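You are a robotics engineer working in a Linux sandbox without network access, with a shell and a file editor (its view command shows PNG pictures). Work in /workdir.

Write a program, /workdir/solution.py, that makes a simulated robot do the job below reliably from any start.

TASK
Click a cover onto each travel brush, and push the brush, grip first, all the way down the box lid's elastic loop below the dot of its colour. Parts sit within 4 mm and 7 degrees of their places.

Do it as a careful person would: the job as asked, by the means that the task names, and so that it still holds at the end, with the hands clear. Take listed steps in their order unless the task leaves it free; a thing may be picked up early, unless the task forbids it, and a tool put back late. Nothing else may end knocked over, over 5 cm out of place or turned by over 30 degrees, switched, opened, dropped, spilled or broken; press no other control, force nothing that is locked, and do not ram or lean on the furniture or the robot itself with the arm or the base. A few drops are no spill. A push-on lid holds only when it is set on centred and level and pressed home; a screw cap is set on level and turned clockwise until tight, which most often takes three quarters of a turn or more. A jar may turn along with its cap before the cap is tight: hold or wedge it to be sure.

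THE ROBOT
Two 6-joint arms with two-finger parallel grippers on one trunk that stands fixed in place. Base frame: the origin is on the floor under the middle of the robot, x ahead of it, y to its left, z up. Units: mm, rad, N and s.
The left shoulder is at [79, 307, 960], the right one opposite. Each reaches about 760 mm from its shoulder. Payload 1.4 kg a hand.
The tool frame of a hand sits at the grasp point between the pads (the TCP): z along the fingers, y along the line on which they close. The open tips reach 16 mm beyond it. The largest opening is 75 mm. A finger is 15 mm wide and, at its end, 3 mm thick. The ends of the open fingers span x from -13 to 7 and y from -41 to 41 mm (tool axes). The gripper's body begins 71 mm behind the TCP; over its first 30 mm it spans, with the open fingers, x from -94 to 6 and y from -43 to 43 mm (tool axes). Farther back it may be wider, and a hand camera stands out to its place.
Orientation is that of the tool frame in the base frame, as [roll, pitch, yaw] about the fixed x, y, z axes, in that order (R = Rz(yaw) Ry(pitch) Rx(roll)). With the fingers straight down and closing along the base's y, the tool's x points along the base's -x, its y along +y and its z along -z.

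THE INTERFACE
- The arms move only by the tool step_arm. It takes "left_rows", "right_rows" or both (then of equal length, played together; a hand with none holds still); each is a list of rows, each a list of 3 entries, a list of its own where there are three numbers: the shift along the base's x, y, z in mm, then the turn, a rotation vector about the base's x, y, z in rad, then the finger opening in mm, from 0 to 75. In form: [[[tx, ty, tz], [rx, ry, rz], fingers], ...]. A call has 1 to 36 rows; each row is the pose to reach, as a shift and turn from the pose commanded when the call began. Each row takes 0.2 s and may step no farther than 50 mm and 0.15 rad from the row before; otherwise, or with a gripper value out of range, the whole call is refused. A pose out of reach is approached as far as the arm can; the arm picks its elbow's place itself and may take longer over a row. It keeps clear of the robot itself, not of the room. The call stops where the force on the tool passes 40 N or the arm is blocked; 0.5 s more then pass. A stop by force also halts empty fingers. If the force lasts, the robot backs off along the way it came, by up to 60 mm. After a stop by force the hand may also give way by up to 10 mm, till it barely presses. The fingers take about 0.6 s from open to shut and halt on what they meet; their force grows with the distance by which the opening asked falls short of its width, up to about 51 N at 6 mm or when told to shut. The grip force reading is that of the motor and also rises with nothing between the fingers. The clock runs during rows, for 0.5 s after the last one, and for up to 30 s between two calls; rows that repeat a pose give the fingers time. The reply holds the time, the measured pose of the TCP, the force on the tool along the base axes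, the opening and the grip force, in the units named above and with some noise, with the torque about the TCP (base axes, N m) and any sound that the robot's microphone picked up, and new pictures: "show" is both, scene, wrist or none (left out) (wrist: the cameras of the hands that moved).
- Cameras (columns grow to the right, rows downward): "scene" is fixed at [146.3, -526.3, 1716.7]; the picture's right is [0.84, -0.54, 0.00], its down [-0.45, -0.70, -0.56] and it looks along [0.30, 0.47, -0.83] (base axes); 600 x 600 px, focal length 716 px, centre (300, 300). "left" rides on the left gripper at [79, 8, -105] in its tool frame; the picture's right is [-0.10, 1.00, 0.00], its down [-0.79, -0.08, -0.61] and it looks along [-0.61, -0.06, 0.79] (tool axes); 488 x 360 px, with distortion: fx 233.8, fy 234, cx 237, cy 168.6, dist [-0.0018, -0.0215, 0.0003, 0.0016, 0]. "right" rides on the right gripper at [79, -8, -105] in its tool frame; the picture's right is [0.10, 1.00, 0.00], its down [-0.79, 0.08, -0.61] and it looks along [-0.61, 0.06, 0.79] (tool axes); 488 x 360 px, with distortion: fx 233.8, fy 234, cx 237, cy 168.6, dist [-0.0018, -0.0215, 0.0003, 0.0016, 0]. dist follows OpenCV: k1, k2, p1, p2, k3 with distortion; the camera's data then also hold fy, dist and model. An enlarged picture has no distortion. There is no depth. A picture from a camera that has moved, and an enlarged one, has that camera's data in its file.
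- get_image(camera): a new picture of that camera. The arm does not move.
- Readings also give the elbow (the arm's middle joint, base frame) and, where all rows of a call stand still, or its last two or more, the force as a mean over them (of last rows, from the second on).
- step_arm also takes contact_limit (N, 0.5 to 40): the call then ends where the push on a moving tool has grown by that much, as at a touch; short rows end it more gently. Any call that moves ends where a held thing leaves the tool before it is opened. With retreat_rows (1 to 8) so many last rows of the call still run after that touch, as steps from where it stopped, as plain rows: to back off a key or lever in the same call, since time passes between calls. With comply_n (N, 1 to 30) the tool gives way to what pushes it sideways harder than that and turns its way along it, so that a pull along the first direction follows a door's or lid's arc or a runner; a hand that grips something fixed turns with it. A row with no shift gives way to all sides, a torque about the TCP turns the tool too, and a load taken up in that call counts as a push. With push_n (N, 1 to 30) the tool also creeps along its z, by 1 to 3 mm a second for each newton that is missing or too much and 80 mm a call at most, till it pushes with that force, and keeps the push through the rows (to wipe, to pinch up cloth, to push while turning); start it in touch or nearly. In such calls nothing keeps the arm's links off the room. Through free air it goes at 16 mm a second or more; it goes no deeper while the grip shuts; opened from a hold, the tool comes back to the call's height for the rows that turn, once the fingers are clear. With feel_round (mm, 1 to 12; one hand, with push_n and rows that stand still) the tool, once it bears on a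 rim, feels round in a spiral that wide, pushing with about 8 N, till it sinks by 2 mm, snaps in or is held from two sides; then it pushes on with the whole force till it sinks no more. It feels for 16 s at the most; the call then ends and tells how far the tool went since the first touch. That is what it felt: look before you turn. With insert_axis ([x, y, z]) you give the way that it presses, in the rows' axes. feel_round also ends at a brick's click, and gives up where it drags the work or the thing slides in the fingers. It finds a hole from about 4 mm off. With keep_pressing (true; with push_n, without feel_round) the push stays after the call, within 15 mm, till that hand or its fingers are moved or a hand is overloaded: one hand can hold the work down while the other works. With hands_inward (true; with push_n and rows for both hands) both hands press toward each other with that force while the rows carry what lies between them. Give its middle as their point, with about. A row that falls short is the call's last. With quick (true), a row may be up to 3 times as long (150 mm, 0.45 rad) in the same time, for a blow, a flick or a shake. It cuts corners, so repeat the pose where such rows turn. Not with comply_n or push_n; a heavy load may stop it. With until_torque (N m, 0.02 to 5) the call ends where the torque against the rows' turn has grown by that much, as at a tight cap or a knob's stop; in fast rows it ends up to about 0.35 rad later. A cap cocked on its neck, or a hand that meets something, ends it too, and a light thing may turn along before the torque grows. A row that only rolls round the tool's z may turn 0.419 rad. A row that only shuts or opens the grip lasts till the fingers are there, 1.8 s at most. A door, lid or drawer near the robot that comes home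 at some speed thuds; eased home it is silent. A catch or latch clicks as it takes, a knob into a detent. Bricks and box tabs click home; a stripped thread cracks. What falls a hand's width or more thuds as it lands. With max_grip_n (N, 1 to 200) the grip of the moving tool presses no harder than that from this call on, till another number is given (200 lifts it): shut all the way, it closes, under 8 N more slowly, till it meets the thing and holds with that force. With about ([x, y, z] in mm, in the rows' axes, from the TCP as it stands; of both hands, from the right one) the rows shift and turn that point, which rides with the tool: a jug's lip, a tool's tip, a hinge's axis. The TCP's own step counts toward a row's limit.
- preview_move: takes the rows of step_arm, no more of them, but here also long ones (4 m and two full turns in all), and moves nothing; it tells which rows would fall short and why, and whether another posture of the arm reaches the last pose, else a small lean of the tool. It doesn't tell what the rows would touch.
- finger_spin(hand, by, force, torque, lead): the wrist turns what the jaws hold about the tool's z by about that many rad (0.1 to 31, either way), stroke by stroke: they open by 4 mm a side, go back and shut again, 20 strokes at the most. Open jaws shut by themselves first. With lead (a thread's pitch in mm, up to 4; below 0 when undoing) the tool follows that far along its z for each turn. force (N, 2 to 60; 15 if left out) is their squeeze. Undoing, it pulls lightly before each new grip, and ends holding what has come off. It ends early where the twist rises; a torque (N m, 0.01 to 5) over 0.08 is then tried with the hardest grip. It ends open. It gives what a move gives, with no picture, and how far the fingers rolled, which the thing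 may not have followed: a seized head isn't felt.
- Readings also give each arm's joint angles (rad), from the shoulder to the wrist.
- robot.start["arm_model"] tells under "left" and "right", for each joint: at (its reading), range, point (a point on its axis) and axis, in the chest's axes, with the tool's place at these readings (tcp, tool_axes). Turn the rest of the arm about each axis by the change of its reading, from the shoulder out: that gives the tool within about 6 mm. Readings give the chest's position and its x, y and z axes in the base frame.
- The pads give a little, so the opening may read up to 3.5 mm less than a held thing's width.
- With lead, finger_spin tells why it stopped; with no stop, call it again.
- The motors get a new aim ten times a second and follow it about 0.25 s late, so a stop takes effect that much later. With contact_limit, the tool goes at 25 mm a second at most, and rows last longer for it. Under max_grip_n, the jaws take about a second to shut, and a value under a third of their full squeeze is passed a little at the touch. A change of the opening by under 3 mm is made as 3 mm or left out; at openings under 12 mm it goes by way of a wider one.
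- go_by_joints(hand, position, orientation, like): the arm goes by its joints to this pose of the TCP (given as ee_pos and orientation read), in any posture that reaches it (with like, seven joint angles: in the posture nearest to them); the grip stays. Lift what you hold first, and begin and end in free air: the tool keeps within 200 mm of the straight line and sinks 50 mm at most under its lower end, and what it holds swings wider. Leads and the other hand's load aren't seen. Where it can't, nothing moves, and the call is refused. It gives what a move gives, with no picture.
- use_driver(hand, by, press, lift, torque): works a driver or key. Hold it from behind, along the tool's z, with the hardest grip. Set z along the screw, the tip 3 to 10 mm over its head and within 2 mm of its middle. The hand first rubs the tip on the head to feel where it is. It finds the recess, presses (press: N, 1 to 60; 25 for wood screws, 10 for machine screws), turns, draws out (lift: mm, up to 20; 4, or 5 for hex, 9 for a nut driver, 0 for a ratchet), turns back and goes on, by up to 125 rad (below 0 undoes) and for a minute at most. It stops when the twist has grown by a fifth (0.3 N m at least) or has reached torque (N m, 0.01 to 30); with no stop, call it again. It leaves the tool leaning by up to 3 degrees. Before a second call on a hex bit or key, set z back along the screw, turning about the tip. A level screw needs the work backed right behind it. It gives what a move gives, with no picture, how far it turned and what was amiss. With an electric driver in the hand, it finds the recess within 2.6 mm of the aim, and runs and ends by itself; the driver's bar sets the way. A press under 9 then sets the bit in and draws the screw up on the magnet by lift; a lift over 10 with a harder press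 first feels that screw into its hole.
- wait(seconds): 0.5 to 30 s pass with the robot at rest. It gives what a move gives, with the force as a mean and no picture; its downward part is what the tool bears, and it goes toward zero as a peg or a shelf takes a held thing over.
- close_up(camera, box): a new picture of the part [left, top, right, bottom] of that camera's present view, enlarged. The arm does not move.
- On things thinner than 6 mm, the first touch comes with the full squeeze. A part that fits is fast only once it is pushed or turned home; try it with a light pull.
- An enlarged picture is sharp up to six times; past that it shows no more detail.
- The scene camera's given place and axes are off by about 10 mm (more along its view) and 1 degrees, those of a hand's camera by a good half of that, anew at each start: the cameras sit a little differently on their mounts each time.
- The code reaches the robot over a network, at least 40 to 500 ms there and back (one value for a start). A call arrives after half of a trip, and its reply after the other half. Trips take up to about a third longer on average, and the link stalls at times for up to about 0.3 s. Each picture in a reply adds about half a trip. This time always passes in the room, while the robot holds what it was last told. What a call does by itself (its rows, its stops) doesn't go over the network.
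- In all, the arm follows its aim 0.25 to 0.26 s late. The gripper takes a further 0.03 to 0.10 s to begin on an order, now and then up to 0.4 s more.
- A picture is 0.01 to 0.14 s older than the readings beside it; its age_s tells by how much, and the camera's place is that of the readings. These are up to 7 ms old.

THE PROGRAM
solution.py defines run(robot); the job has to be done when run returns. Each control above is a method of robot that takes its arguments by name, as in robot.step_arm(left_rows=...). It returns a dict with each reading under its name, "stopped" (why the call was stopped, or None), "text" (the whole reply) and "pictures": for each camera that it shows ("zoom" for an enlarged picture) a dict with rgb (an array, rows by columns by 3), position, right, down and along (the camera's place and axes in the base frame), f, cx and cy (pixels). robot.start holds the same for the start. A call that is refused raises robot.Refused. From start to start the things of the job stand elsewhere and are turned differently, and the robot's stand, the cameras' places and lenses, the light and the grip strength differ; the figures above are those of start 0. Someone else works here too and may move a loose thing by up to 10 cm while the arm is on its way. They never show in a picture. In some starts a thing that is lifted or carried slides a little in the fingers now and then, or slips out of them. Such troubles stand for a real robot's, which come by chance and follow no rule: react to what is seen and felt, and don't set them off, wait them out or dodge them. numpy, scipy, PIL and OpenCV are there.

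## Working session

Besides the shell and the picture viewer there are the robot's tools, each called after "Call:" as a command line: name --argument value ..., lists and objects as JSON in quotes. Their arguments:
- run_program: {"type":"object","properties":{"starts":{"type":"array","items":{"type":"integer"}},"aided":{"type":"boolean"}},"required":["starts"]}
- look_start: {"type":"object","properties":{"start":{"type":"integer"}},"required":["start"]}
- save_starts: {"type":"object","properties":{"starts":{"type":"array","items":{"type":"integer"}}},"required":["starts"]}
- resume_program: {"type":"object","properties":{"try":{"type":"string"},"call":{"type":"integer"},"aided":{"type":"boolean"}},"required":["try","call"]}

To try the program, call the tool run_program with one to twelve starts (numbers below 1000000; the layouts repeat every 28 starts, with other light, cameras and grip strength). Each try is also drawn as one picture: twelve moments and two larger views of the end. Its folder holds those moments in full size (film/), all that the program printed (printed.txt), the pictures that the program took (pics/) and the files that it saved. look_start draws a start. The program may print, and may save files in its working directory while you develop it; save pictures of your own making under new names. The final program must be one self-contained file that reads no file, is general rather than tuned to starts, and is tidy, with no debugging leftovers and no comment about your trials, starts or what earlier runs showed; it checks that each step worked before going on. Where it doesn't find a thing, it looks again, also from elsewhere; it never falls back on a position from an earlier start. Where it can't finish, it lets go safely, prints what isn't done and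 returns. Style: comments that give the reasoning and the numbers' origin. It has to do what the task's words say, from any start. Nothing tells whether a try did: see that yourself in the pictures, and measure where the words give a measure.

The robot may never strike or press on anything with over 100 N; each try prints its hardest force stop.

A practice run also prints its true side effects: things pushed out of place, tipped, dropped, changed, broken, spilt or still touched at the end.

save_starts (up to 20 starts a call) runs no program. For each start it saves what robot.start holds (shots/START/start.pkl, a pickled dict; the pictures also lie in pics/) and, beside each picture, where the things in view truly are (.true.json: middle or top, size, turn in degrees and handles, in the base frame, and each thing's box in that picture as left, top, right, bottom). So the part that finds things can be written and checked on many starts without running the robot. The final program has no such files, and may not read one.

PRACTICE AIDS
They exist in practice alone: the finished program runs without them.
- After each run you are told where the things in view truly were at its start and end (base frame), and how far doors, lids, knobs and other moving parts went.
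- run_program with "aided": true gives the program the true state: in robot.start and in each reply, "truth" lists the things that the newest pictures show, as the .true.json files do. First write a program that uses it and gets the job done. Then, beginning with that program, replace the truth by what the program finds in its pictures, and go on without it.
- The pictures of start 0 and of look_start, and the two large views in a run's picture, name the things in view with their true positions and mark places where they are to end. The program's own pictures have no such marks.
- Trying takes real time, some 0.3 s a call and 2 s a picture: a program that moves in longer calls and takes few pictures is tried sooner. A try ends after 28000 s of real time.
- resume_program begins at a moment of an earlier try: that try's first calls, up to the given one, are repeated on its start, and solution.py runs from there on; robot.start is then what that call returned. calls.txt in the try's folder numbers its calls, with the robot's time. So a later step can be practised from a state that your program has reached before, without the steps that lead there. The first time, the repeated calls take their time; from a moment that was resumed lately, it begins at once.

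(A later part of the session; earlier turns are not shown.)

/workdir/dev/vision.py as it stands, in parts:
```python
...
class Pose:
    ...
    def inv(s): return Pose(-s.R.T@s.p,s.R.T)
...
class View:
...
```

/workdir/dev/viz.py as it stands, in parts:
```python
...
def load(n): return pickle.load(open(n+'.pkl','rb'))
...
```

```bash
cd /workdir; cat dev/vision.py; cat dev/geo.py; cat dev/fitgeo.py; cat dev/mont.py
```

```text
import numpy as np, cv2
from scipy.spatial.transform import Rotation as Rot
from scipy.spatial import ConvexHull
def rv(v): return cv2.Rodrigues(np.array(v,float))[0]
def logR(R): return Rot.from_matrix(R).as_rotvec()
def unit(v):
    v=np.asarray(v,float); return v/(np.linalg.norm(v,axis=-1,keepdims=True)+1e-12)
X,Y,Z=np.eye(3)
class Pose:
    def __init__(s,p=(0,0,0),R=None): s.p=np.array(p,float); s.R=np.eye(3) if R is None else np.array(R,float)
    def __mul__(s,o): return Pose(s(o.p),s.R@o.R)
    def __call__(s,P): return np.asarray(P,float)@s.R.T+s.p
    def inv(s): return Pose(-s.R.T@s.p,s.R.T)
    def moved(s,d,about): 
        R=rv(d[3:]); return Pose(about+d[:3]+R@(s.p-about),R@s.R)
class View:
    def __init__(s,pic,cam=None):
        s.rgb=pic['rgb']; s.h,s.w=s.rgb.shape[:2]; s.f=pic['f']; s.c=np.array([pic['cx'],pic['cy']])-.5
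        s.cam=cam or Pose(pic['position'],Rot.from_matrix(np.c_[pic['right'],pic['down'],pic['along']]).as_matrix())
        im=s.rgb.astype(np.float32); im/=np.percentile(im.mean(2),75)
        r,g,b=cv2.split(im); s.feat=cv2.merge([(r+g+b)/3,1.2*(r-g),1.2*((r+g)/2-b)])
        s.free=np.ones((s.h,s.w),np.uint8); s._maps=None
    def project(s,P):
        Q=(np.asarray(P,float)-s.cam.p)@s.cam.R
        return s.c+s.f*Q[...,:2]/np.maximum(Q[...,2:],5.)
    def ray(s,uv):
        uv=np.asarray(uv,float); return unit(np.concatenate([(uv-s.c)/s.f,np.ones(uv.shape[:-1]+(1,))],-1)@s.cam.R.T)
    def sample(s,img,uv):
        uv=np.asarray(uv,np.float32); sh=uv.shape[:-1]; uv=uv.reshape(sh[0],-1,2)
        return cv2.remap(img,uv[...,0],uv[...,1],cv2.INTER_LINEAR,borderMode=cv2.BORDER_REPLICATE).reshape(sh+img.shape[2:])
    def sees(s,uv,m=2):
        ok=(uv[:,0]>m)&(uv[:,0]<s.w-1-m)&(uv[:,1]>m)&(uv[:,1]<s.h-1-m)
        i=np.clip(np.round(uv),0,[s.w-1,s.h-1]).astype(int); return ok&(s.free[i[:,1],i[:,0]]>0)
    def hide(s,P,grow=4):
        uv=np.clip(s.project(P),-5000,5000).astype(np.int32); hull=cv2.convexHull(uv)
        cv2.fillConvexPoly(s.free,hull,0); cv2.polylines(s.free,[hull],True,0,int(2*grow)+1)
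    def maps(s):
        if s._maps is None:
            g=cv2.GaussianBlur(s.feat,(0,0),1.3); gx=cv2.Sobel(g,-1,1,0)/8; gy=cv2.Sobel(g,-1,0,1)/8
            a,b,c=(gx*gx).sum(2),(gx*gy).sum(2),(gy*gy).sum(2)
            mag=np.sqrt(a+c); ang=.5*np.arctan2(2*b,a-c); out=[]
            for k in range(8):
                e=np.clip((mag-.006)/.02,0,1)*np.maximum(np.cos(2*(ang-k*np.pi/8)),0)**2*s.free
                e=cv2.GaussianBlur(cv2.dilate(e.astype(np.float32),np.ones((5,5))),(0,0),1.5)
                out.append((e-cv2.blur(e,(31,31))*.7)[::4,::4])
            s._maps=np.array(out)
        return s._maps
class Shape:
    """Edges of a thing as seen from an eye point, in the thing's frame."""
    def __init__(s,eye,step=3.): s.eye=eye; s.step=step; s.P=[]; s.T=[]; s.tag=[]; s.boxes=[]; s.rods=[]
    def add(s,P,T,tag): s.P.append(P); s.T.append(np.broadcast_to(T,P.shape)); s.tag+=[tag]*len(P)
    def line(s,a,b,tag,step=None):
        a,b=np.array(a,float),np.array(b,float); n=max(1,int(round(np.linalg.norm(b-a)/(step or s.step))))
        s.add(a+np.outer((np.arange(n)+.5)/n,b-a),unit(b-a),tag)
    def arc(s,c,e1,e2,r,tag,a0=0,a1=2*np.pi,n=12):
        t=a0+(a1-a0)*(np.arange(n)+.5)/n; co,si=np.cos(t)[:,None],np.sin(t)[:,None]
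        s.add(c+r*(co*e1+si*e2),co*e2-si*e1,tag)
    def outline(s,corners,tag,step=None):
        for a,b in zip(corners,np.roll(corners,-1,0)): s.line(a,b,tag,step)
    def solid(s,lo,hi,pose=Pose()): s.boxes.append((np.array(lo,float),np.array(hi,float),pose))
    def block(s,lo,hi,tag,step=None,foot=False):
        s.solid(lo,hi); xy=[(lo[0],lo[1]),(hi[0],lo[1]),(hi[0],hi[1]),(lo[0],hi[1])]
        s.outline([(*c,hi[2]) for c in xy],tag,step)
        if foot: s.outline([(*c,lo[2]) for c in xy],tag,step)
        for c in xy: s.line((*c,lo[2]),(*c,hi[2]),tag,step)
    def rod(s,o,a,prof,tag,rings=()):
        prof=np.array(prof,float); o=np.array(o,float); side=unit(np.cross(a,s.eye-o)); front=np.cross(side,a)
        for (h0,r0),(h1,r1) in zip(prof,prof[1:]):
            if h1-h0>1.5:
                for k in (-1,1): s.line(o+h0*a+k*r0*side,o+h1*a+k*r1*side,tag)
        for h,r,facing in rings:
            away=facing*((s.eye-o)@a-h)>0
            s.arc(o+h*a,side,front*(-1 if away else 1),r,tag+'.',.2*np.pi,.8*np.pi,5)
        s.rods.append((o,a,prof))
    def edges(s):
        P=np.concatenate(s.P); T=np.concatenate(s.T); D=P-s.eye; L=np.linalg.norm(D,axis=1); D=D/L[:,None]; vis=np.ones(len(P),bool)
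        for lo,hi,pose in s.boxes:
            e=pose.inv()(s.eye); d=D@pose.R+1e-9; t0,t1=(lo+.3-e)/d,(hi-.3-e)/d
            near,far=np.minimum(t0,t1).max(1),np.maximum(t0,t1).min(1); vis&=~((near<far)&(near<L-.5)&(far>0))
        for o,a,prof in s.rods:
            w=s.eye-o; da=D@a; t=(da*(w@a)-D@w)/(1-da**2+1e-9); Q=w+t[:,None]*D; h=Q@a
            r=np.interp(h,prof[:,0],prof[:,1],left=-9,right=-9); dist=np.linalg.norm(Q-h[:,None]*a,axis=1)
            vis&=~((dist<r+.7)&(t<L-8))
        return P[vis],T[vis],np.array(s.tag)[vis]
def trace(view,model,pose):
    sh=Shape(pose.inv()(view.cam.p)); model(sh); P,T,tag=sh.edges()
    W=pose(P); uv=view.project(W); t=unit(view.project(pose(P+.5*T))-uv)
    ok=view.sees(uv)&((W-view.cam.p)@view.cam.R[:,2]>20)
    return P[ok],uv[ok],np.c_[-t[ok,1],t[ok,0]],tag[ok]
def seek(view,uv,n,reach):
    """Offset along each normal of the best edge within reach, and its strength."""
    k=int(np.ceil(reach))+3; o=np.arange(-k,k+1); t=np.c_[n[:,1],-n[:,0]]
    pts=uv[:,None,None]+o[None,:,None,None]*n[:,None,None]+np.arange(-3,4,1.5)[None,None,:,None]*t[:,None,None]
    prof=view.sample(view.feat,pts).mean(2)
    g=np.linalg.norm(prof[:,4:]+prof[:,3:-1]*1.5-prof[:,1:-3]*1.5-prof[:,:-4],axis=2)/2.5; o=o[2:-2]
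    peak=(g[:,1:-1]>=g[:,:-2])&(g[:,1:-1]>=g[:,2:])
    score=peak*np.sqrt(np.minimum(g[:,1:-1],.25))*np.exp(-.5*(o[1:-1]/(.8*reach))**2)
    i=score.argmax(1)+1; r=np.arange(len(i)); a,b,c=g[r,i-1],g[r,i],g[r,i+1]
    return o[i]+np.clip(.5*(a-c)/np.minimum(a-2*b+c,-1e-6),-.5,.5),b*(score.max(1)>0)
class Fit: pass
def refine(views,model,pose,about,sigma,reaches=(10,7,5,3,2,2),prior=None):
    """sigma: 6 stds or a 6x6 covariance of (shift, turn about `about`)."""
    prior=prior or pose; S=np.array(sigma,float); W0=np.linalg.inv(S) if S.ndim==2 else np.diag(1/S**2)
    for reach in reaches:
        obs=[]
        for v in views:
            P,uv,n,tag=trace(v,model,pose)
            if len(P):
                d,g=seek(v,uv,n,reach); obs.append((v,P,n,((uv*n).sum(1)+d),np.clip((g-.02)/.06,0,1),tag))
        if not obs: return None
        for it in range(4):
            c=pose(about); H=W0.copy(); b=-W0@np.r_[c-prior(about),logR(pose.R@prior.R.T)]; res=[]
            for v,P,n,goal,w,tag in obs:
                Wd=pose(P); Q=(Wd-v.cam.p)@v.cam.R; z=Q[:,2:]
                G=(v.f/z*np.c_[n,-(n*Q[:,:2]).sum(1,keepdims=True)/z])@v.cam.R.T
                J=np.c_[G,np.cross(Wd-c,G)]; r=goal-(v.project(Wd)*n).sum(1)
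                ww=w/(1+(r/(.3*reach))**2)**2/4
                H+=J.T@(J*ww[:,None]); b+=J.T@(ww*r); res.append(r)
            pose=pose.moved(np.linalg.solve(H,b),c)
    f=Fit(); f.pose=pose; f.cov=np.linalg.inv(H); f.obs=obs; f.res=np.concatenate(res); f.tag=np.concatenate([o[5] for o in obs])
    f.hit=np.concatenate([o[4] for o in obs])*np.exp(-.5*(f.res/1.2)**2); f.score=f.hit.sum()/(len(f.hit)+20)
    return f
def guesses(view,model,pose,about,span,rolls=(-4,0,4),depths=(0,),keep=4):
    """Poses near `pose` at which the model's edges lie on edges of the picture."""
    maps=view.maps(); k=int(span/4)+1; pad=np.pad(maps,((0,0),(k,k),(k,k))); out=[]; c=pose(about); ray=unit(c-view.cam.p)
    for roll in rolls:
        for dz in depths:
            p=pose.moved(np.r_[ray*dz,ray*np.radians(roll)],c); P,uv,n,tag=trace(view,model,p)
            if len(P)<10: continue
            b=np.round(np.arctan2(n[:,1],n[:,0])/(np.pi/8)).astype(int)%8; ij=np.minimum(np.round(uv/4).astype(int),[maps.shape[2]-1,maps.shape[1]-1])
            acc=np.zeros((2*k+1,2*k+1),np.float32)
            for bb,(i,j) in zip(b,ij): acc+=pad[bb,j:j+2*k+1,i:i+2*k+1]
            acc/=len(P)+20
            for j,i in zip(*np.nonzero(acc==cv2.dilate(acc,np.ones((7,7))))):
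                out.append((acc[j,i],p,np.array([i-k,j-k])*4.))
    out.sort(key=lambda x:-x[0]); res=[]
    for sc,p,shift in out[:keep]:
        w=np.cross(ray,view.ray(view.project(c)+shift)); res.append(p.moved(np.r_[0,0,0,w],view.cam.p))
    return res
def locate(views,model,pose,about,sigma,span,**k):
    fits=[refine(views,model,p,about,sigma,prior=pose) for p in guesses(views[0],model,pose,about,span,**k)]
    return max([f for f in fits if f],key=lambda f:f.score,default=None)
def draw(view,model,pose,scale=2):
    im=cv2.resize(view.rgb,None,fx=scale,fy=scale,interpolation=cv2.INTER_CUBIC).copy(); P,uv,n,tag=trace(view,model,pose)
    if len(P):
        d,g=seek(view,uv,n,2)
        for p,dd,gg in zip(uv,d,g): cv2.circle(im,tuple(((p+.5)*scale*8-4).astype(int)),10,(0,255,0) if abs(dd)<1.2 and gg>.04 else (255,0,255),-1,cv2.LINE_AA,3)
    return im
from vision import *
G=dict(lw=88,ll=218.6,l0=-.6,rim=8.7,floor=-13.4,du=164.5,dr=6.35,u0=28,u1=42.1,ln=-9.5,lr=8.2,lr1=8.5,pitch=34,
       px=34.8,py=84.7,pz=17.2,cr=5.8,cz=98,cc=95.6,ct=3.6,sx=21.9,sy=85,sz=34,bx=34.9,by=85.1,bz=11.4,gr=5.73,gz=57,f1=65,fr=4.1,f2=80,fr2=3.1)
def lid(sh,G=G):
    # x along the lid from the hinge, y to the left, z out of its open face
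    w,l,r=G['lw'],G['ll'],G['rim']; l0=G['l0']
    for m in (0,r): sh.outline([(l0+m,-w+m,0),(l-m,-w+m,0),(l-m,w-m,0),(l0+m,w-m,0)][1:]+[(l0+m,-w+m,0)],'rim',8)
    sh.P.pop(3); sh.T.pop(3); sh.tag=['rim']*sum(len(p) for p in sh.P)
    sh.solid((l0,-w,-24),(l0+r,w,0)); sh.solid((l0,-w,-24),(l,-w+r,0)); sh.solid((l0,w-r,-24),(l,w,0))
    for k in range(4):
        y=(k-1.5)*G['pitch']
        sh.arc(np.array([G['du'],y,G['floor']]),X,Y,G['dr'],'dot',n=16)
        sh.arc(np.array([G['u1'],y,G['ln']]),Y,Z,G['lr1'],'loop',.12*np.pi,.88*np.pi,8)
        sh.arc(np.array([G['u0'],y,G['ln']]),Y,Z,G['lr'],'loop',.2*np.pi,.8*np.pi,6)
        e=unit((sh.eye-[0,y,G['ln']])*[0,1,1]); side=np.array([0,e[2],-e[1]])
        for s in (-1,1): sh.line([G['u0']+1,y,G['ln']]+s*side*G['lr'],[G['u1']-4,y,G['ln']]+s*side*G['lr'],'loop',2.5)
def pegs(sh,G=G):
    sh.block((-G['px'],-G['py'],0),(G['px'],G['py'],G['pz']),'block',5)
    for k in range(4):
        sh.rod((0,(k-1.5)*40,0),Z,[(G['pz'],G['cr']),(G['cc'],G['cr']),(G['cz'],G['ct'])],f'c{k}',[(G['cz'],G['ct'],1)])
def stand(sh,G=G):
    sh.block((-G['bx'],-G['by'],0),(G['bx'],G['by'],G['bz']),'block',5)
    sh.block((-G['sx'],-G['sy'],G['bz']),(G['sx'],G['sy'],G['sz']),'block',5)
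    for k in range(4):
        sh.rod((0,(k-1.5)*40,0),Z,[(G['sz'],G['gr']),(G['gz'],G['gr']),(G['gz']+.1,G['fr']),(G['f1'],G['fr']),(G['f2'],G['fr2'])],f'b{k}')
import sys,glob,pickle,time; sys.path.insert(0,'/workdir/dev')
from geo import *
from scipy.optimize import least_squares
np.set_printoptions(precision=2,suppress=True,linewidth=200)
which=sys.argv[1]; keys=sys.argv[2].split(',')
model={'lid':lid,'peg':pegs,'stand':stand}[which]; about={'lid':[100,0,0],'peg':[0,0,40],'stand':[0,0,40]}[which]
def truepose(tr):
    T={t['name']:t for t in tr}
    if which=='lid': return Pose(np.add(T['walnut sketch box']['centre'],[110,0,20]),rv([0,-np.radians(35),0]))
    t=T['cover peg block' if which=='peg' else 'drilled brush stand']; return Pose([*t['centre'][:2],740],rv([0,0,np.radians(t['yaw']+90)]))
D=[]
for f in sorted(glob.glob(f'runs/008*/{which}_*.pkl')):
    pic,r,tr=pickle.load(open(f,'rb')); st=pickle.load(open(f.rsplit('/',1)[0]+'/start.pkl','rb'))
    v=View(pic); v.free=(cv2.erode((cv2.morphologyEx((pic['rgb'].max(2)<60).astype(np.uint8),cv2.MORPH_OPEN,np.ones((3,3)))==0).astype(np.uint8),np.ones((7,7))))
    n,lab=cv2.connectedComponents(1-v.free); v.free=(~np.isin(lab,[x for x in np.unique(lab[-1]) if x])).astype(np.uint8)
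    tp=truepose(st['truth']+tr); t0=time.time()
    fit=locate([v],model,tp,about,[20,20,20,.1,.1,.1],70,depths=(-12,0,12))
    D.append([f,v,tp,fit,r]); 
print([round(d[3].score,2) for d in D],time.time()-t0)
for rnd in range(5):
    # Schur-style update of the dimensions
    H=np.zeros((len(keys),)*2); b=np.zeros(len(keys))
    for d in D:
        f,v,tp,fit,r=d; fit=d[3]=refine([v],model,fit.pose,about,[50,50,50,.3,.3,.3],(4,3,2,2))
        if fit.score<.4: continue
        eye=fit.pose.inv()(v.cam.p)
        def pts(Gx):
            sh=Shape(eye); model(sh,Gx); return np.concatenate(sh.P)
        P0=pts(G); _,P,n,goal,w,tag=fit.obs[0]
        idx=np.linalg.norm(P[:,None]-P0[None],axis=2).argmin(1); P=P0[idx]
        fun=lambda pose,P:(v.project(pose(P))*n).sum(1)
        f0=fun(fit.pose,P); J=[]
        try:
            for k in keys: J.append((fun(fit.pose,pts({**G,k:G[k]+1e-4})[idx])-f0)/1e-4)
        except IndexError: continue
        Jp=np.array([(fun(fit.pose.moved(e*1e-5,fit.pose(about)),P)-f0)/1e-5 for e in np.eye(6)]).T; J=np.clip(np.array(J).T,-20,20)
        res=goal-f0; ww=np.sqrt(w/(1+(res/1.)**2)**2)[:,None]; J*=ww; Jp*=ww; res=res*ww[:,0]
        J-=Jp@np.linalg.lstsq(Jp,J,rcond=None)[0]; H+=J.T@J; b+=J.T@res
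    dx=np.linalg.solve(H+np.eye(len(keys))*2,b)*1.3
    for k,x in zip(keys,dx): G[k]+=x
    print({k:round(float(G[k]),2) for k in keys},np.mean([d[3].score for d in D]).round(3))
for f,v,tp,fit,r in D:
    h='left' if 'left' in f else 'right'; tool=Pose(r[h+'_ee_pos'],Rot.from_euler('xyz',r[h+'_orientation']).as_matrix())
    E=tool.inv()*tp*fit.pose.inv()*tool
    print(f[9:-4].ljust(24),round(fit.score,2),E.p,np.degrees(logR(E.R)),np.array(r[h+'_joint angles'])[[0,1,3,4,5,6]])
pickle.dump([(f,tp,fit.pose,fit.score,fit.cov,v.cam,r) for f,v,tp,fit,r in D],open(f'/tmp/{which}.pkl','wb'))
ims=[draw(d[1],model,d[3].pose) for d in D[::max(1,len(D)//4)][:4]]
cv2.imwrite('/tmp/m.png',np.vstack([np.hstack(ims[:2]),np.hstack(ims[2:])])[...,::-1])
import sys,glob
from PIL import Image,ImageDraw
# mont.py out cols cell files...
out,cols,cell=sys.argv[1],int(sys.argv[2]),int(sys.argv[3]); fs=sys.argv[4:]
ims=[Image.open(f).convert('RGB') for f in fs]
ims=[i.resize((cell,int(i.height*cell/i.width)),Image.LANCZOS) for i in ims]
rows=[ims[i:i+cols] for i in range(0,len(ims),cols)]
H=sum(max(i.height for i in r) for r in rows)
W=Image.new('RGB',(cols*cell,H)); y=0;k=0
for r in rows:
    for j,i in enumerate(r):
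        W.paste(i,(j*cell,y)); ImageDraw.Draw(W).text((j*cell+3,y+3),'/'.join(fs[k].split('/')[-2:])[:-4],fill=(255,255,0)); k+=1
    y+=max(i.height for i in r)
W.save(out)
```

View /workdir/start0/pics/000_scene.png

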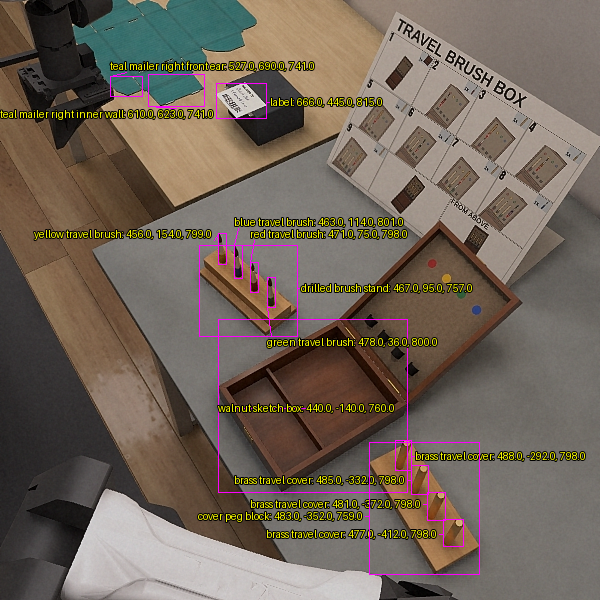

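```bash
cd /workdir; ls runs/003_start0 runs/004_start0 runs/007_start0 runs/009_start0 runs/008_start0 | head -200; ls shots/0 shots/0/pics; python3 - <<'E'
import json
t=json.load(open('shots/0/pics/000_scene.true.json'))
for x in (t if isinstance(t,list) else t.get('things',t)): print(x)
E
```

```text
runs/003_start0:
calls.txt
film
film.png
pics
printed.txt
solution.py
z_cov.png
z_lid.png
z_loops.png
z_s1.png
z_s2.png
z_s3.png
z_s4.png
z_sheet.png
z_stand.png

runs/004_start0:
calls.txt
film
film.png
l1.pkl
l1.png
l2.pkl
l2.png
l2z.pkl
l2z.png
l5.pkl
l5.png
pics
printed.txt
r1.pkl
r1.png
r2.pkl
r2.png
r2z.pkl
r2z.png
r3.pkl
r3.png
r4.pkl
r4.png
r4z.pkl
r4z.png
r5.pkl
r5.png
s2.pkl
s2.png
s2z.pkl
s2z.png
s5.pkl
s5.png
s5z.pkl
s5z.png
solution.py

runs/007_start0:
b1.pkl
b1.png
b2.pkl
b2.png
b3.pkl
b3.png
back.pkl
back.png
back2.pkl
back2.png
back2_r.png
back_r.png
c1.pkl
c1.png
c2.pkl
c2.png
c3.pkl
c3.png
calls.txt
f0.pkl
f0.png
f12.pkl
f12.png
f40.pkl
f40.png
f75.pkl
f75.png
film
film.png
l0.pkl
l0.png
l1.pkl
l1.png
l2.pkl
l2.png
lz0.pkl
lz0.png
lz1.pkl
lz1.png
lz2.pkl
lz2.png
pics
printed.txt
side.pkl
side.png
side2.pkl
side2.png
side2_r.png
side_r.png
solution.py

runs/008_start0:
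calls.txt
film
film.png
lid_left9.pkl
lid_left9.png
lid_right0.pkl
lid_right0.png
lid_right1.pkl
lid_right1.png
lid_right10.pkl
lid_right10.png
lid_right11.pkl
lid_right11.png
lid_right13.pkl
lid_right13.png
lid_right2.pkl
lid_right2.png
lid_right3.pkl
lid_right3.png
lid_right4.pkl
lid_right4.png
lid_right5.pkl
lid_right5.png
lid_right6.pkl
lid_right6.png
lid_right7.pkl
lid_right7.png
lid_right8.pkl
lid_right8.png
lid_right9.pkl
lid_right9.png
peg_right0.pkl
peg_right0.png
peg_right1.pkl
peg_right1.png
peg_right2.pkl
peg_right2.png
peg_right3.pkl
peg_right3.png
peg_right4.pkl
peg_right4.png
peg_right5.pkl
peg_right5.png
pics
printed.txt
solution.py
stand_left0.pkl
stand_left0.png
stand_left1.pkl
stand_left1.png
stand_left2.pkl
stand_left2.png
stand_left3.pkl
stand_left3.png
stand_left4.pkl
stand_left4.png
stand_left5.pkl
stand_left5.png
start.pkl

runs/009_start0:
b0.pkl
b0.png
b1.pkl
b1.png
b2.pkl
b2.png
b3.pkl
b3.png
b4.pkl
b4.png
c0.pkl
c0.png
c1.pkl
c1.png
c2.pkl
c2.png
calls.txt
f12_-1.pkl
f12_-1.png
f12_1.pkl
f12_1.png
f40_-1.pkl
f40_-1.png
f40_1.pkl
f40_1.png
f75_-1.pkl
f75_-1.png
f75_1.pkl
f75_1.png
film
film.png
shots/0:
pics
start.pkl

shots/0/pics:
000_left.json
000_left.png
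000_left.true.json
000_right.json
000_right.png
000_right.true.json
000_scene.json
000_scene.png
000_scene.true.json
{'name': 'walnut sketch box', 'centre': [440.0, -140.0, 760.0], 'size': [176.0, 219.0, 40.0], 'yaw': -90.0, 'tilt': 0, 'foot_top_z': [740.0, 780.0], 'box': [218, 319, 407, 492]}
{'name': 'red travel brush', 'centre': [471.0, 75.0, 798.0], 'size': [12.0, 12.0, 92.0], 'yaw': -80.0, 'tilt': 0, 'foot_top_z': [752.0, 844.0], 'box': [250, 262, 258, 292]}
{'name': 'yellow travel brush', 'centre': [456.0, 154.0, 799.0], 'size': [12.0, 12.0, 94.0], 'yaw': -80.0, 'tilt': 0, 'foot_top_z': [752.0, 846.0], 'box': [218, 233, 226, 264]}
{'name': 'green travel brush', 'centre': [478.0, 36.0, 800.0], 'size': [12.0, 12.0, 96.0], 'yaw': -80.0, 'tilt': 0, 'foot_top_z': [752.0, 848.0], 'box': [267, 277, 275, 307]}
{'name': 'blue travel brush', 'centre': [463.0, 114.0, 801.0], 'size': [12.0, 12.0, 98.0], 'yaw': -80.0, 'tilt': 0, 'foot_top_z': [752.0, 850.0], 'box': [234, 245, 242, 278]}
{'name': 'brass travel cover', 'centre': [488.0, -292.0, 798.0], 'size': [12.0, 12.0, 80.0], 'yaw': -95.0, 'tilt': 0, 'foot_top_z': [758.0, 838.0], 'box': [395, 440, 411, 470]}
{'name': 'brass travel cover', 'centre': [485.0, -332.0, 798.0], 'size': [12.0, 12.0, 80.0], 'yaw': -95.0, 'tilt': 0, 'foot_top_z': [758.0, 838.0], 'box': [411, 465, 428, 494]}
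{'name': 'brass travel cover', 'centre': [481.0, -372.0, 798.0], 'size': [12.0, 12.0, 80.0], 'yaw': -95.0, 'tilt': 0, 'foot_top_z': [758.0, 838.0], 'box': [427, 492, 445, 520]}
{'name': 'brass travel cover', 'centre': [477.0, -412.0, 798.0], 'size': [12.0, 12.0, 80.0], 'yaw': -95.0, 'tilt': 0, 'foot_top_z': [758.0, 838.0], 'box': [443, 519, 463, 546]}
{'name': 'label', 'centre': [666.0, 445.0, 815.0], 'size': [80.0, 66.0, 0.0], 'yaw': -90.0, 'tilt': 0, 'foot_top_z': [815.0, 816.0], 'box': [216, 83, 266, 118]}
{'name': 'drilled brush stand', 'centre': [467.0, 95.0, 757.0], 'size': [170.0, 70.0, 34.0], 'yaw': -80.0, 'tilt': 0, 'foot_top_z': [740.0, 774.0], 'box': [199, 245, 297, 336]}
{'name': 'cover peg block', 'centre': [483.0, -352.0, 759.0], 'size': [170.0, 70.0, 39.0], 'yaw': -95.0, 'tilt': 0, 'foot_top_z': [740.0, 779.0], 'box': [369, 442, 479, 574]}
{'name': 'teal mailer right front ear', 'centre': [527.0, 690.0, 741.0], 'handles': [[531.0, 671.0, 741.0]], 'moves': 'turns', 'axis': [-1.0, 0.0, 0.0], 'pivot': [525.0, 715.0, 741.0], 'now': -0.0, 'shut_open': [90.0, 0.0], 'box': [110, 76, 142, 96]}
{'name': 'teal mailer right inner wall', 'centre': [610.0, 623.0, 741.0], 'handles': [[610.0, 604.0, 741.0]], 'moves': 'turns', 'axis': [-1.0, 0.0, 0.0], 'pivot': [610.0, 650.0, 741.0], 'now': 0.0, 'shut_open': [90.0, 0.0], 'box': [148, 74, 204, 106]}
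```

```bash
cd /workdir; python3 dev/mont.py /tmp/m.png 3 520 runs/003_start0/z_sheet.png runs/003_start0/z_s1.png runs/003_start0/z_s2.png runs/003_start0/z_s3.png runs/003_start0/z_s4.png runs/003_start0/z_loops.png; python3 dev/mont.py /tmp/m2.png 3 488 runs/009_start0/f75_-1.png runs/009_start0/f40_-1.png runs/009_start0/f12_-1.png runs/009_start0/f75_1.png runs/009_start0/f40_1.png runs/009_start0/f12_1.png runs/007_start0/f75.png runs/007_start0/f12.png runs/007_start0/f0.png
```

```text
(no output)
```

View /tmp/m.png

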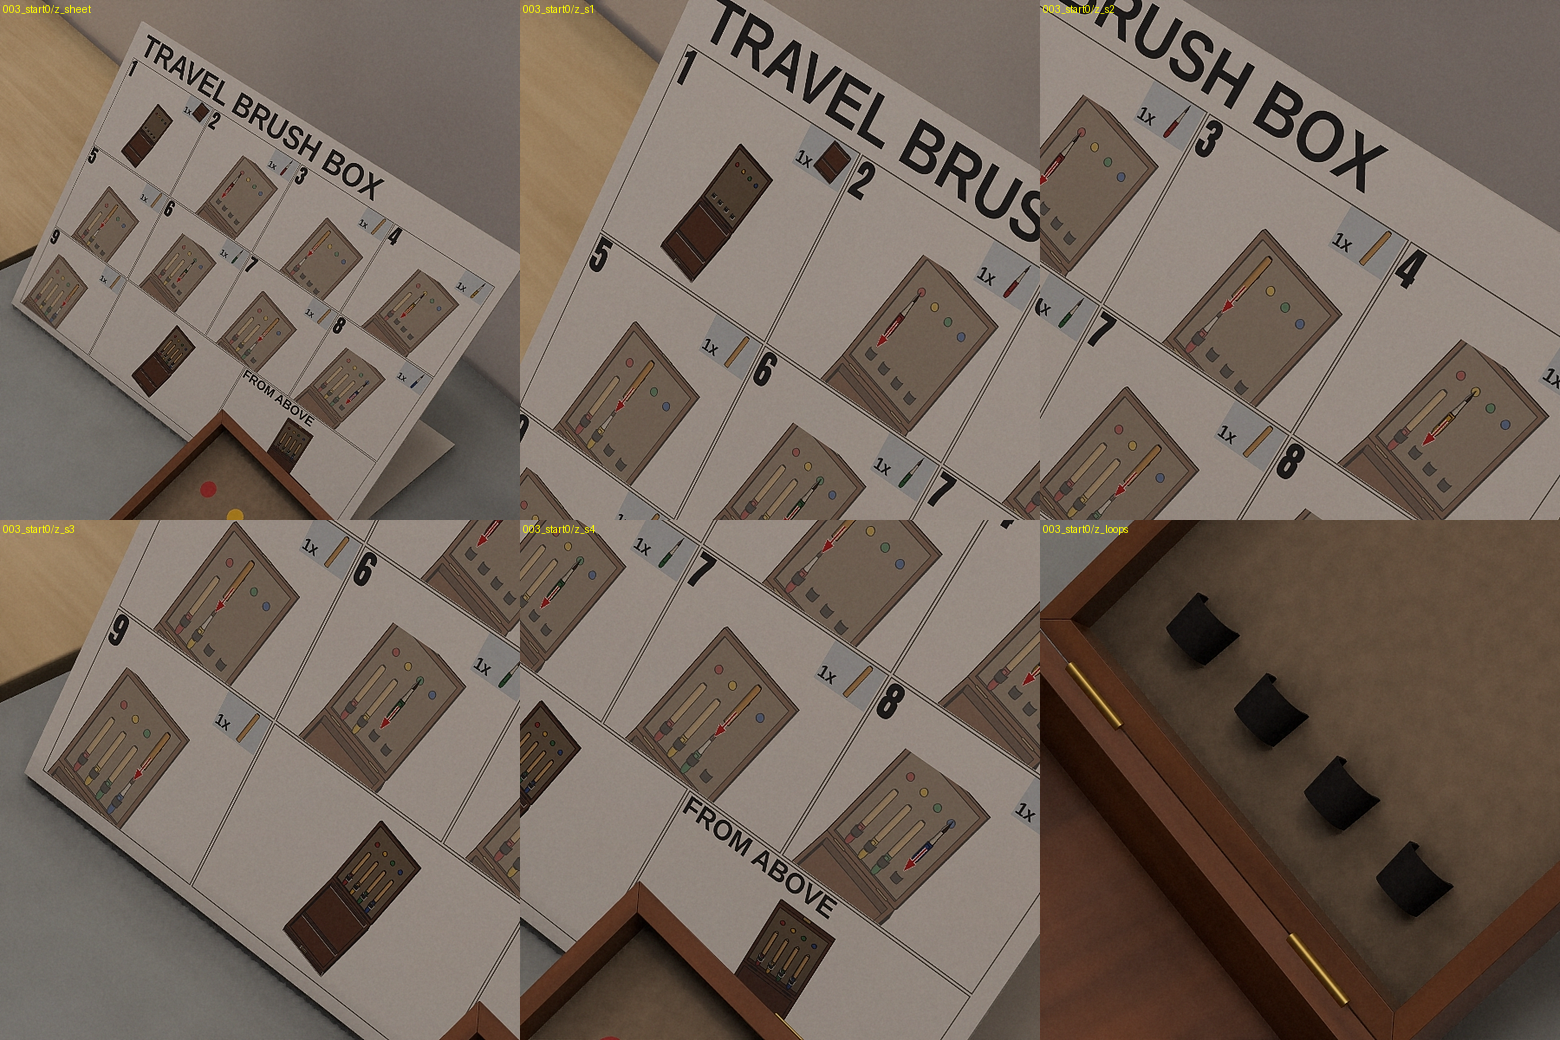

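View /tmp/m2.png

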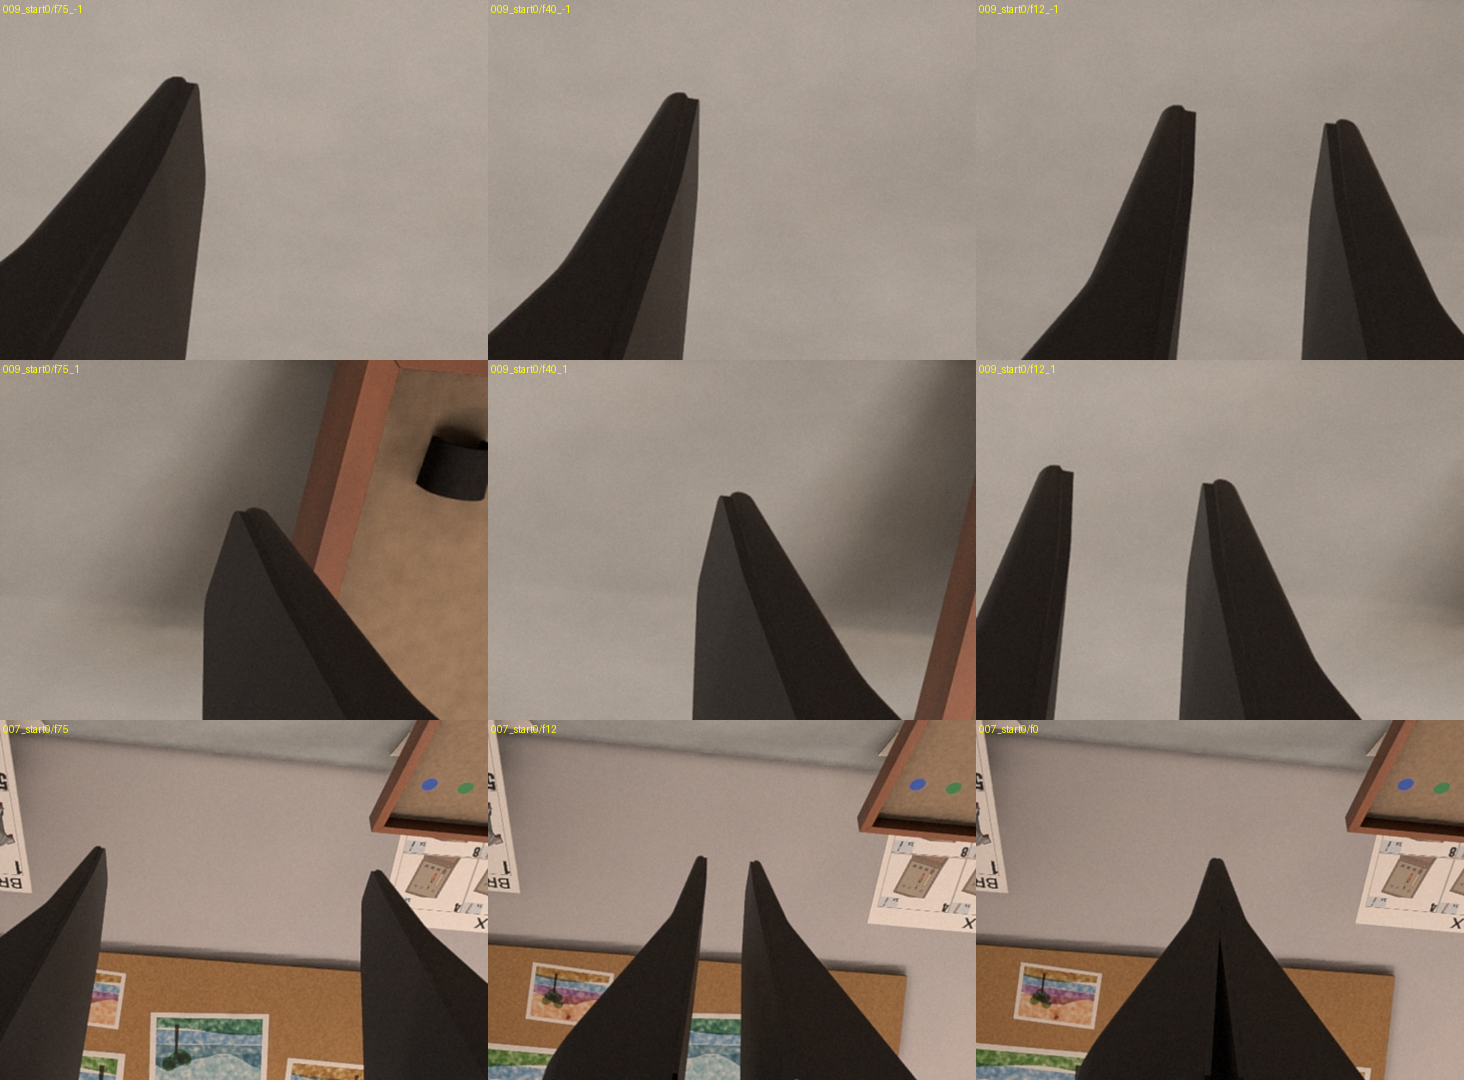

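```bash
cd /workdir; cat > /tmp/fing.py <<'E'
import sys,glob,pickle; sys.path.insert(0,'dev')
from vision import *
np.set_printoptions(precision=2,suppress=True,linewidth=200)
for f in sorted(glob.glob('runs/009_start0/f*.pkl'))+sorted(glob.glob('runs/007_start0/f*.pkl')):
    pic,r,tr=pickle.load(open(f,'rb'))
    for h in ('left','right'):
        T=Pose(r[h+'_ee_pos'],Rot.from_euler('xyz',r[h+'_orientation']).as_matrix())
        v=View(pic); C=T.inv()*v.cam
        if np.linalg.norm(C.p)<200: print(f,h,r[h+'_finger_gap'],C.p,C.R[:,2],C.R[:,0],pic['f'],pic['cx'],pic['cy'],{k:pic[k] for k in pic if k not in('rgb','position','right','down','along','f','cx','cy')})
st=pickle.load(open('shots/0/start.pkl','rb')); print(st.keys()); print({k:v for k,v in st['pictures']['left'].items() if k!='rgb'})
for i in range(0,28,3):
    st=pickle.load(open(f'shots/{i}/start.pkl','rb'))
    for h in ('left','right'):
        T=Pose(st[h+'_ee_pos'],Rot.from_euler('xyz',st[h+'_orientation']).as_matrix()); p=st['pictures'][h]
        v=View(p); C=T.inv()*v.cam; print(i,h,C.p,C.R[:,2],C.R[:,0],p['f'],p['cx'],p['cy'],p['rgb'].shape,st[h+'_finger_gap'],T.p)
E
python3 /tmp/fing.py; grep -n "zoom" runs/009_start0/solution.py | tail -5; python3 dev/mont.py /tmp/m.png 7 230 $(for i in $(seq 0 27); do echo shots/$i/pics/000_scene.png; done)
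```

```text
runs/009_start0/f12_-1.pkl right 11.9 [  79.38   -8.14 -104.49] [-0.61  0.06  0.79] [0.1 1.  0. ] 1402.8 253.5 291.3 {'age_s': 0.03}
runs/009_start0/f12_1.pkl right 11.9 [  79.38   -8.14 -104.49] [-0.61  0.06  0.79] [0.1 1.  0. ] 1402.8 131.1 291.3 {'age_s': 0.025}
runs/009_start0/f40_-1.pkl right 40.0 [  79.38   -8.14 -104.49] [-0.61  0.06  0.79] [0.1 1.  0. ] 1400.5 396.3 291.4 {'age_s': 0.036}
runs/009_start0/f40_1.pkl right 40.0 [  79.38   -8.14 -104.49] [-0.61  0.06  0.79] [0.1 1.  0. ] 1402.8 -11.7 291.3 {'age_s': 0.054}
runs/009_start0/f75_-1.pkl right 74.9 [  79.29   -8.14 -104.46] [-0.61  0.06  0.79] [0.1 1.  0. ] 1395.1 573.7 290.9 {'age_s': 0.033}
runs/009_start0/f75_1.pkl right 74.9 [  79.29   -8.14 -104.46] [-0.61  0.06  0.79] [0.1 1.  0. ] 1402.8 -190.6 291.3 {'age_s': 0.041}
runs/007_start0/f0.pkl right 0.0 [  79.47   -8.12 -104.44] [-0.61  0.06  0.79] [0.1 1.  0. ] 464.9 230.5 197.1 {'age_s': 0.047}
runs/007_start0/f12.pkl right 11.9 [  79.47   -8.22 -104.44] [-0.61  0.06  0.79] [0.1 1.  0. ] 464.9 230.5 197.1 {'age_s': 0.035}
runs/007_start0/f40.pkl right 40.0 [  79.39   -8.22 -104.5 ] [-0.61  0.06  0.79] [ 0.1  1.  -0. ] 464.9 230.5 197.1 {'age_s': 0.024}
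runs/007_start0/f75.pkl right 74.9 [  79.48   -8.17 -104.44] [-0.61  0.06  0.79] [ 0.1  1.  -0. ] 464.9 230.5 197.1 {'age_s': 0.049}
dict_keys(['stopped', 'text', 'clock', 'left_ee_pos', 'left_orientation', 'left_contact_force', 'left_wrist_torque', 'left_finger_gap', 'left_gripper_force', 'left_joint angles', 'left_elbow', 'right_ee_pos', 'right_orientation', 'right_contact_force', 'right_wrist_torque', 'right_finger_gap', 'right_gripper_force', 'right_joint angles', 'right_elbow', 'chest position', 'chest axes', 'pictures', 'arm_model'])
{'position': array([ 220.8,  410.1, 1067.2]), 'right': array([ 0.09,  1.  , -0.01]), 'down': array([ 0.8 , -0.06,  0.59]), 'along': array([ 0.59, -0.06, -0.81]), 'f': 233.8, 'cx': 237.0, 'cy': 168.6, 'fy': 234.0, 'dist': array([-0.  , -0.02,  0.  ,  0.  ,  0.  ]), 'model': 'radial', 'age_s': 0.048}
0 left [  78.68    8.11 -105.54] [-0.61 -0.06  0.79] [-0.1  1.   0. ] 233.8 237.0 168.6 (360, 488, 3) 74.9 [296.8 402.2 959.7]
0 right [  79.6    -8.31 -104.21] [-0.61  0.06  0.79] [0.1 1.  0. ] 233.8 237.0 168.6 (360, 488, 3) 74.9 [ 212.5 -512.8 1000.6]
3 left [  78.87    8.03 -105.45] [-0.61 -0.06  0.79] [-0.1  1.  -0. ] 233.8 237.0 168.6 (360, 488, 3) 75.0 [322.5  86.9 964.9]
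3 right [  79.33   -8.6  -104.52] [-0.61  0.06  0.79] [ 0.1  1.  -0. ] 233.8 237.0 168.6 (360, 488, 3) 75.0 [ 313.5 -131.6  967.6]
6 left [  79.      8.01 -105.46] [-0.61 -0.06  0.79] [-0.1  1.   0. ] 233.8 237.0 168.6 (360, 488, 3) 74.9 [ 253.4   93.6 1007.9]
6 right [  79.61   -7.84 -104.53] [-0.61  0.06  0.79] [0.1 1.  0. ] 233.8 237.0 168.6 (360, 488, 3) 74.9 [ 263.8  -80.3 1002.8]
9 left [  78.77    8.35 -104.95] [-0.61 -0.06  0.79] [-0.1  1.   0. ] 233.8 237.0 168.6 (360, 488, 3) 75.0 [310.3 127.9 992.7]
9 right [  79.32   -8.33 -104.23] [-0.61  0.06  0.79] [ 0.1  1.  -0. ] 233.8 237.0 168.6 (360, 488, 3) 75.0 [ 307.7 -125.9  992.7]
12 left [  78.98    8.   -105.54] [-0.61 -0.06  0.79] [-0.1  1.  -0. ] 233.8 237.0 168.6 (360, 488, 3) 75.0 [283.6 421.  960.7]
12 right [  79.38   -8.21 -104.18] [-0.61  0.06  0.79] [0.1 1.  0. ] 233.8 237.0 168.6 (360, 488, 3) 75.0 [ 230.3 -494.6  960.3]
15 left [  79.01    7.93 -105.59] [-0.61 -0.06  0.79] [-0.1  1.   0. ] 233.8 237.0 168.6 (360, 488, 3) 75.0 [344.4 196.3 962.4]
15 right [  79.25   -8.22 -104.12] [-0.61  0.06  0.79] [ 0.1  1.  -0. ] 233.8 237.0 168.6 (360, 488, 3) 75.0 [254.  -88.5 996.3]
18 left [  78.9     7.98 -105.4 ] [-0.61 -0.06  0.79] [-0.1  1.   0. ] 233.8 237.0 168.6 (360, 488, 3) 74.9 [324.5  89.  963.4]
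18 right [  79.27   -8.32 -104.46] [-0.61  0.06  0.79] [ 0.1  1.  -0. ] 233.8 237.0 168.6 (360, 488, 3) 74.9 [ 374.5 -198.7  963. ]
21 left [  78.83    8.07 -105.38] [-0.61 -0.06  0.79] [-0.1  1.   0. ] 233.8 237.0 168.6 (360, 488, 3) 75.0 [ 248.6  106.3 1017.6]
21 right [  79.21   -8.14 -104.52] [-0.61  0.06  0.79] [0.1 1.  0. ] 233.8 237.0 168.6 (360, 488, 3) 75.0 [ 314.5 -114.9  961.8]
24 left [  80.05    8.15 -104.24] [-0.61 -0.06  0.79] [-0.1  1.   0. ] 233.8 237.0 168.6 (360, 488, 3) 75.0 [255.2 467.7 960.5]
24 right [  79.16   -8.3  -104.34] [-0.61  0.06  0.79] [0.1 1.  0. ] 233.8 237.0 168.6 (360, 488, 3) 75.0 [ 266.4 -451.1 1022.9]
27 left [  78.97    7.98 -105.45] [-0.61 -0.06  0.79] [-0.1  1.  -0. ] 233.8 237.0 168.6 (360, 488, 3) 75.0 [284.3 428.6 960.1]
27 right [  79.35   -8.27 -104.21] [-0.61  0.06  0.79] [ 0.1  1.  -0. ] 233.8 237.0 168.6 (360, 488, 3) 75.0 [ 235.8 -494.1  960.5]
124:        return s.zoom('scene',[u-h,v-h,u+h,v+h],name)
131:            u=237+k*o*.85+8; g.zoom('right',[u-40,120,u+41.33,180],f'f{o}_{k}')
133:    p=[430,-352,825]; R.travel(np.add(p,[0,0,80]),tool(55,-5)); R.travel(p,tool(55,-5)); g.zoom('right',[60,0,426,270],'c0'); g.zoom('right',[183,90,305,180],'c1'); g.zoom('right',[183,20,305,110],'c2')
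135:    p=[425,88,830]; L.travel(np.add(p,[0,0,120]),tool(55,10)); L.travel(p,tool(55,10)); L.grip(0);g.zoom('left',[60,0,426,270],'b0'); 
136:    for i,u in enumerate((110,180,250,320)): g.zoom('left',[u-60,80,u+110,205],f'b{i+1}')
```

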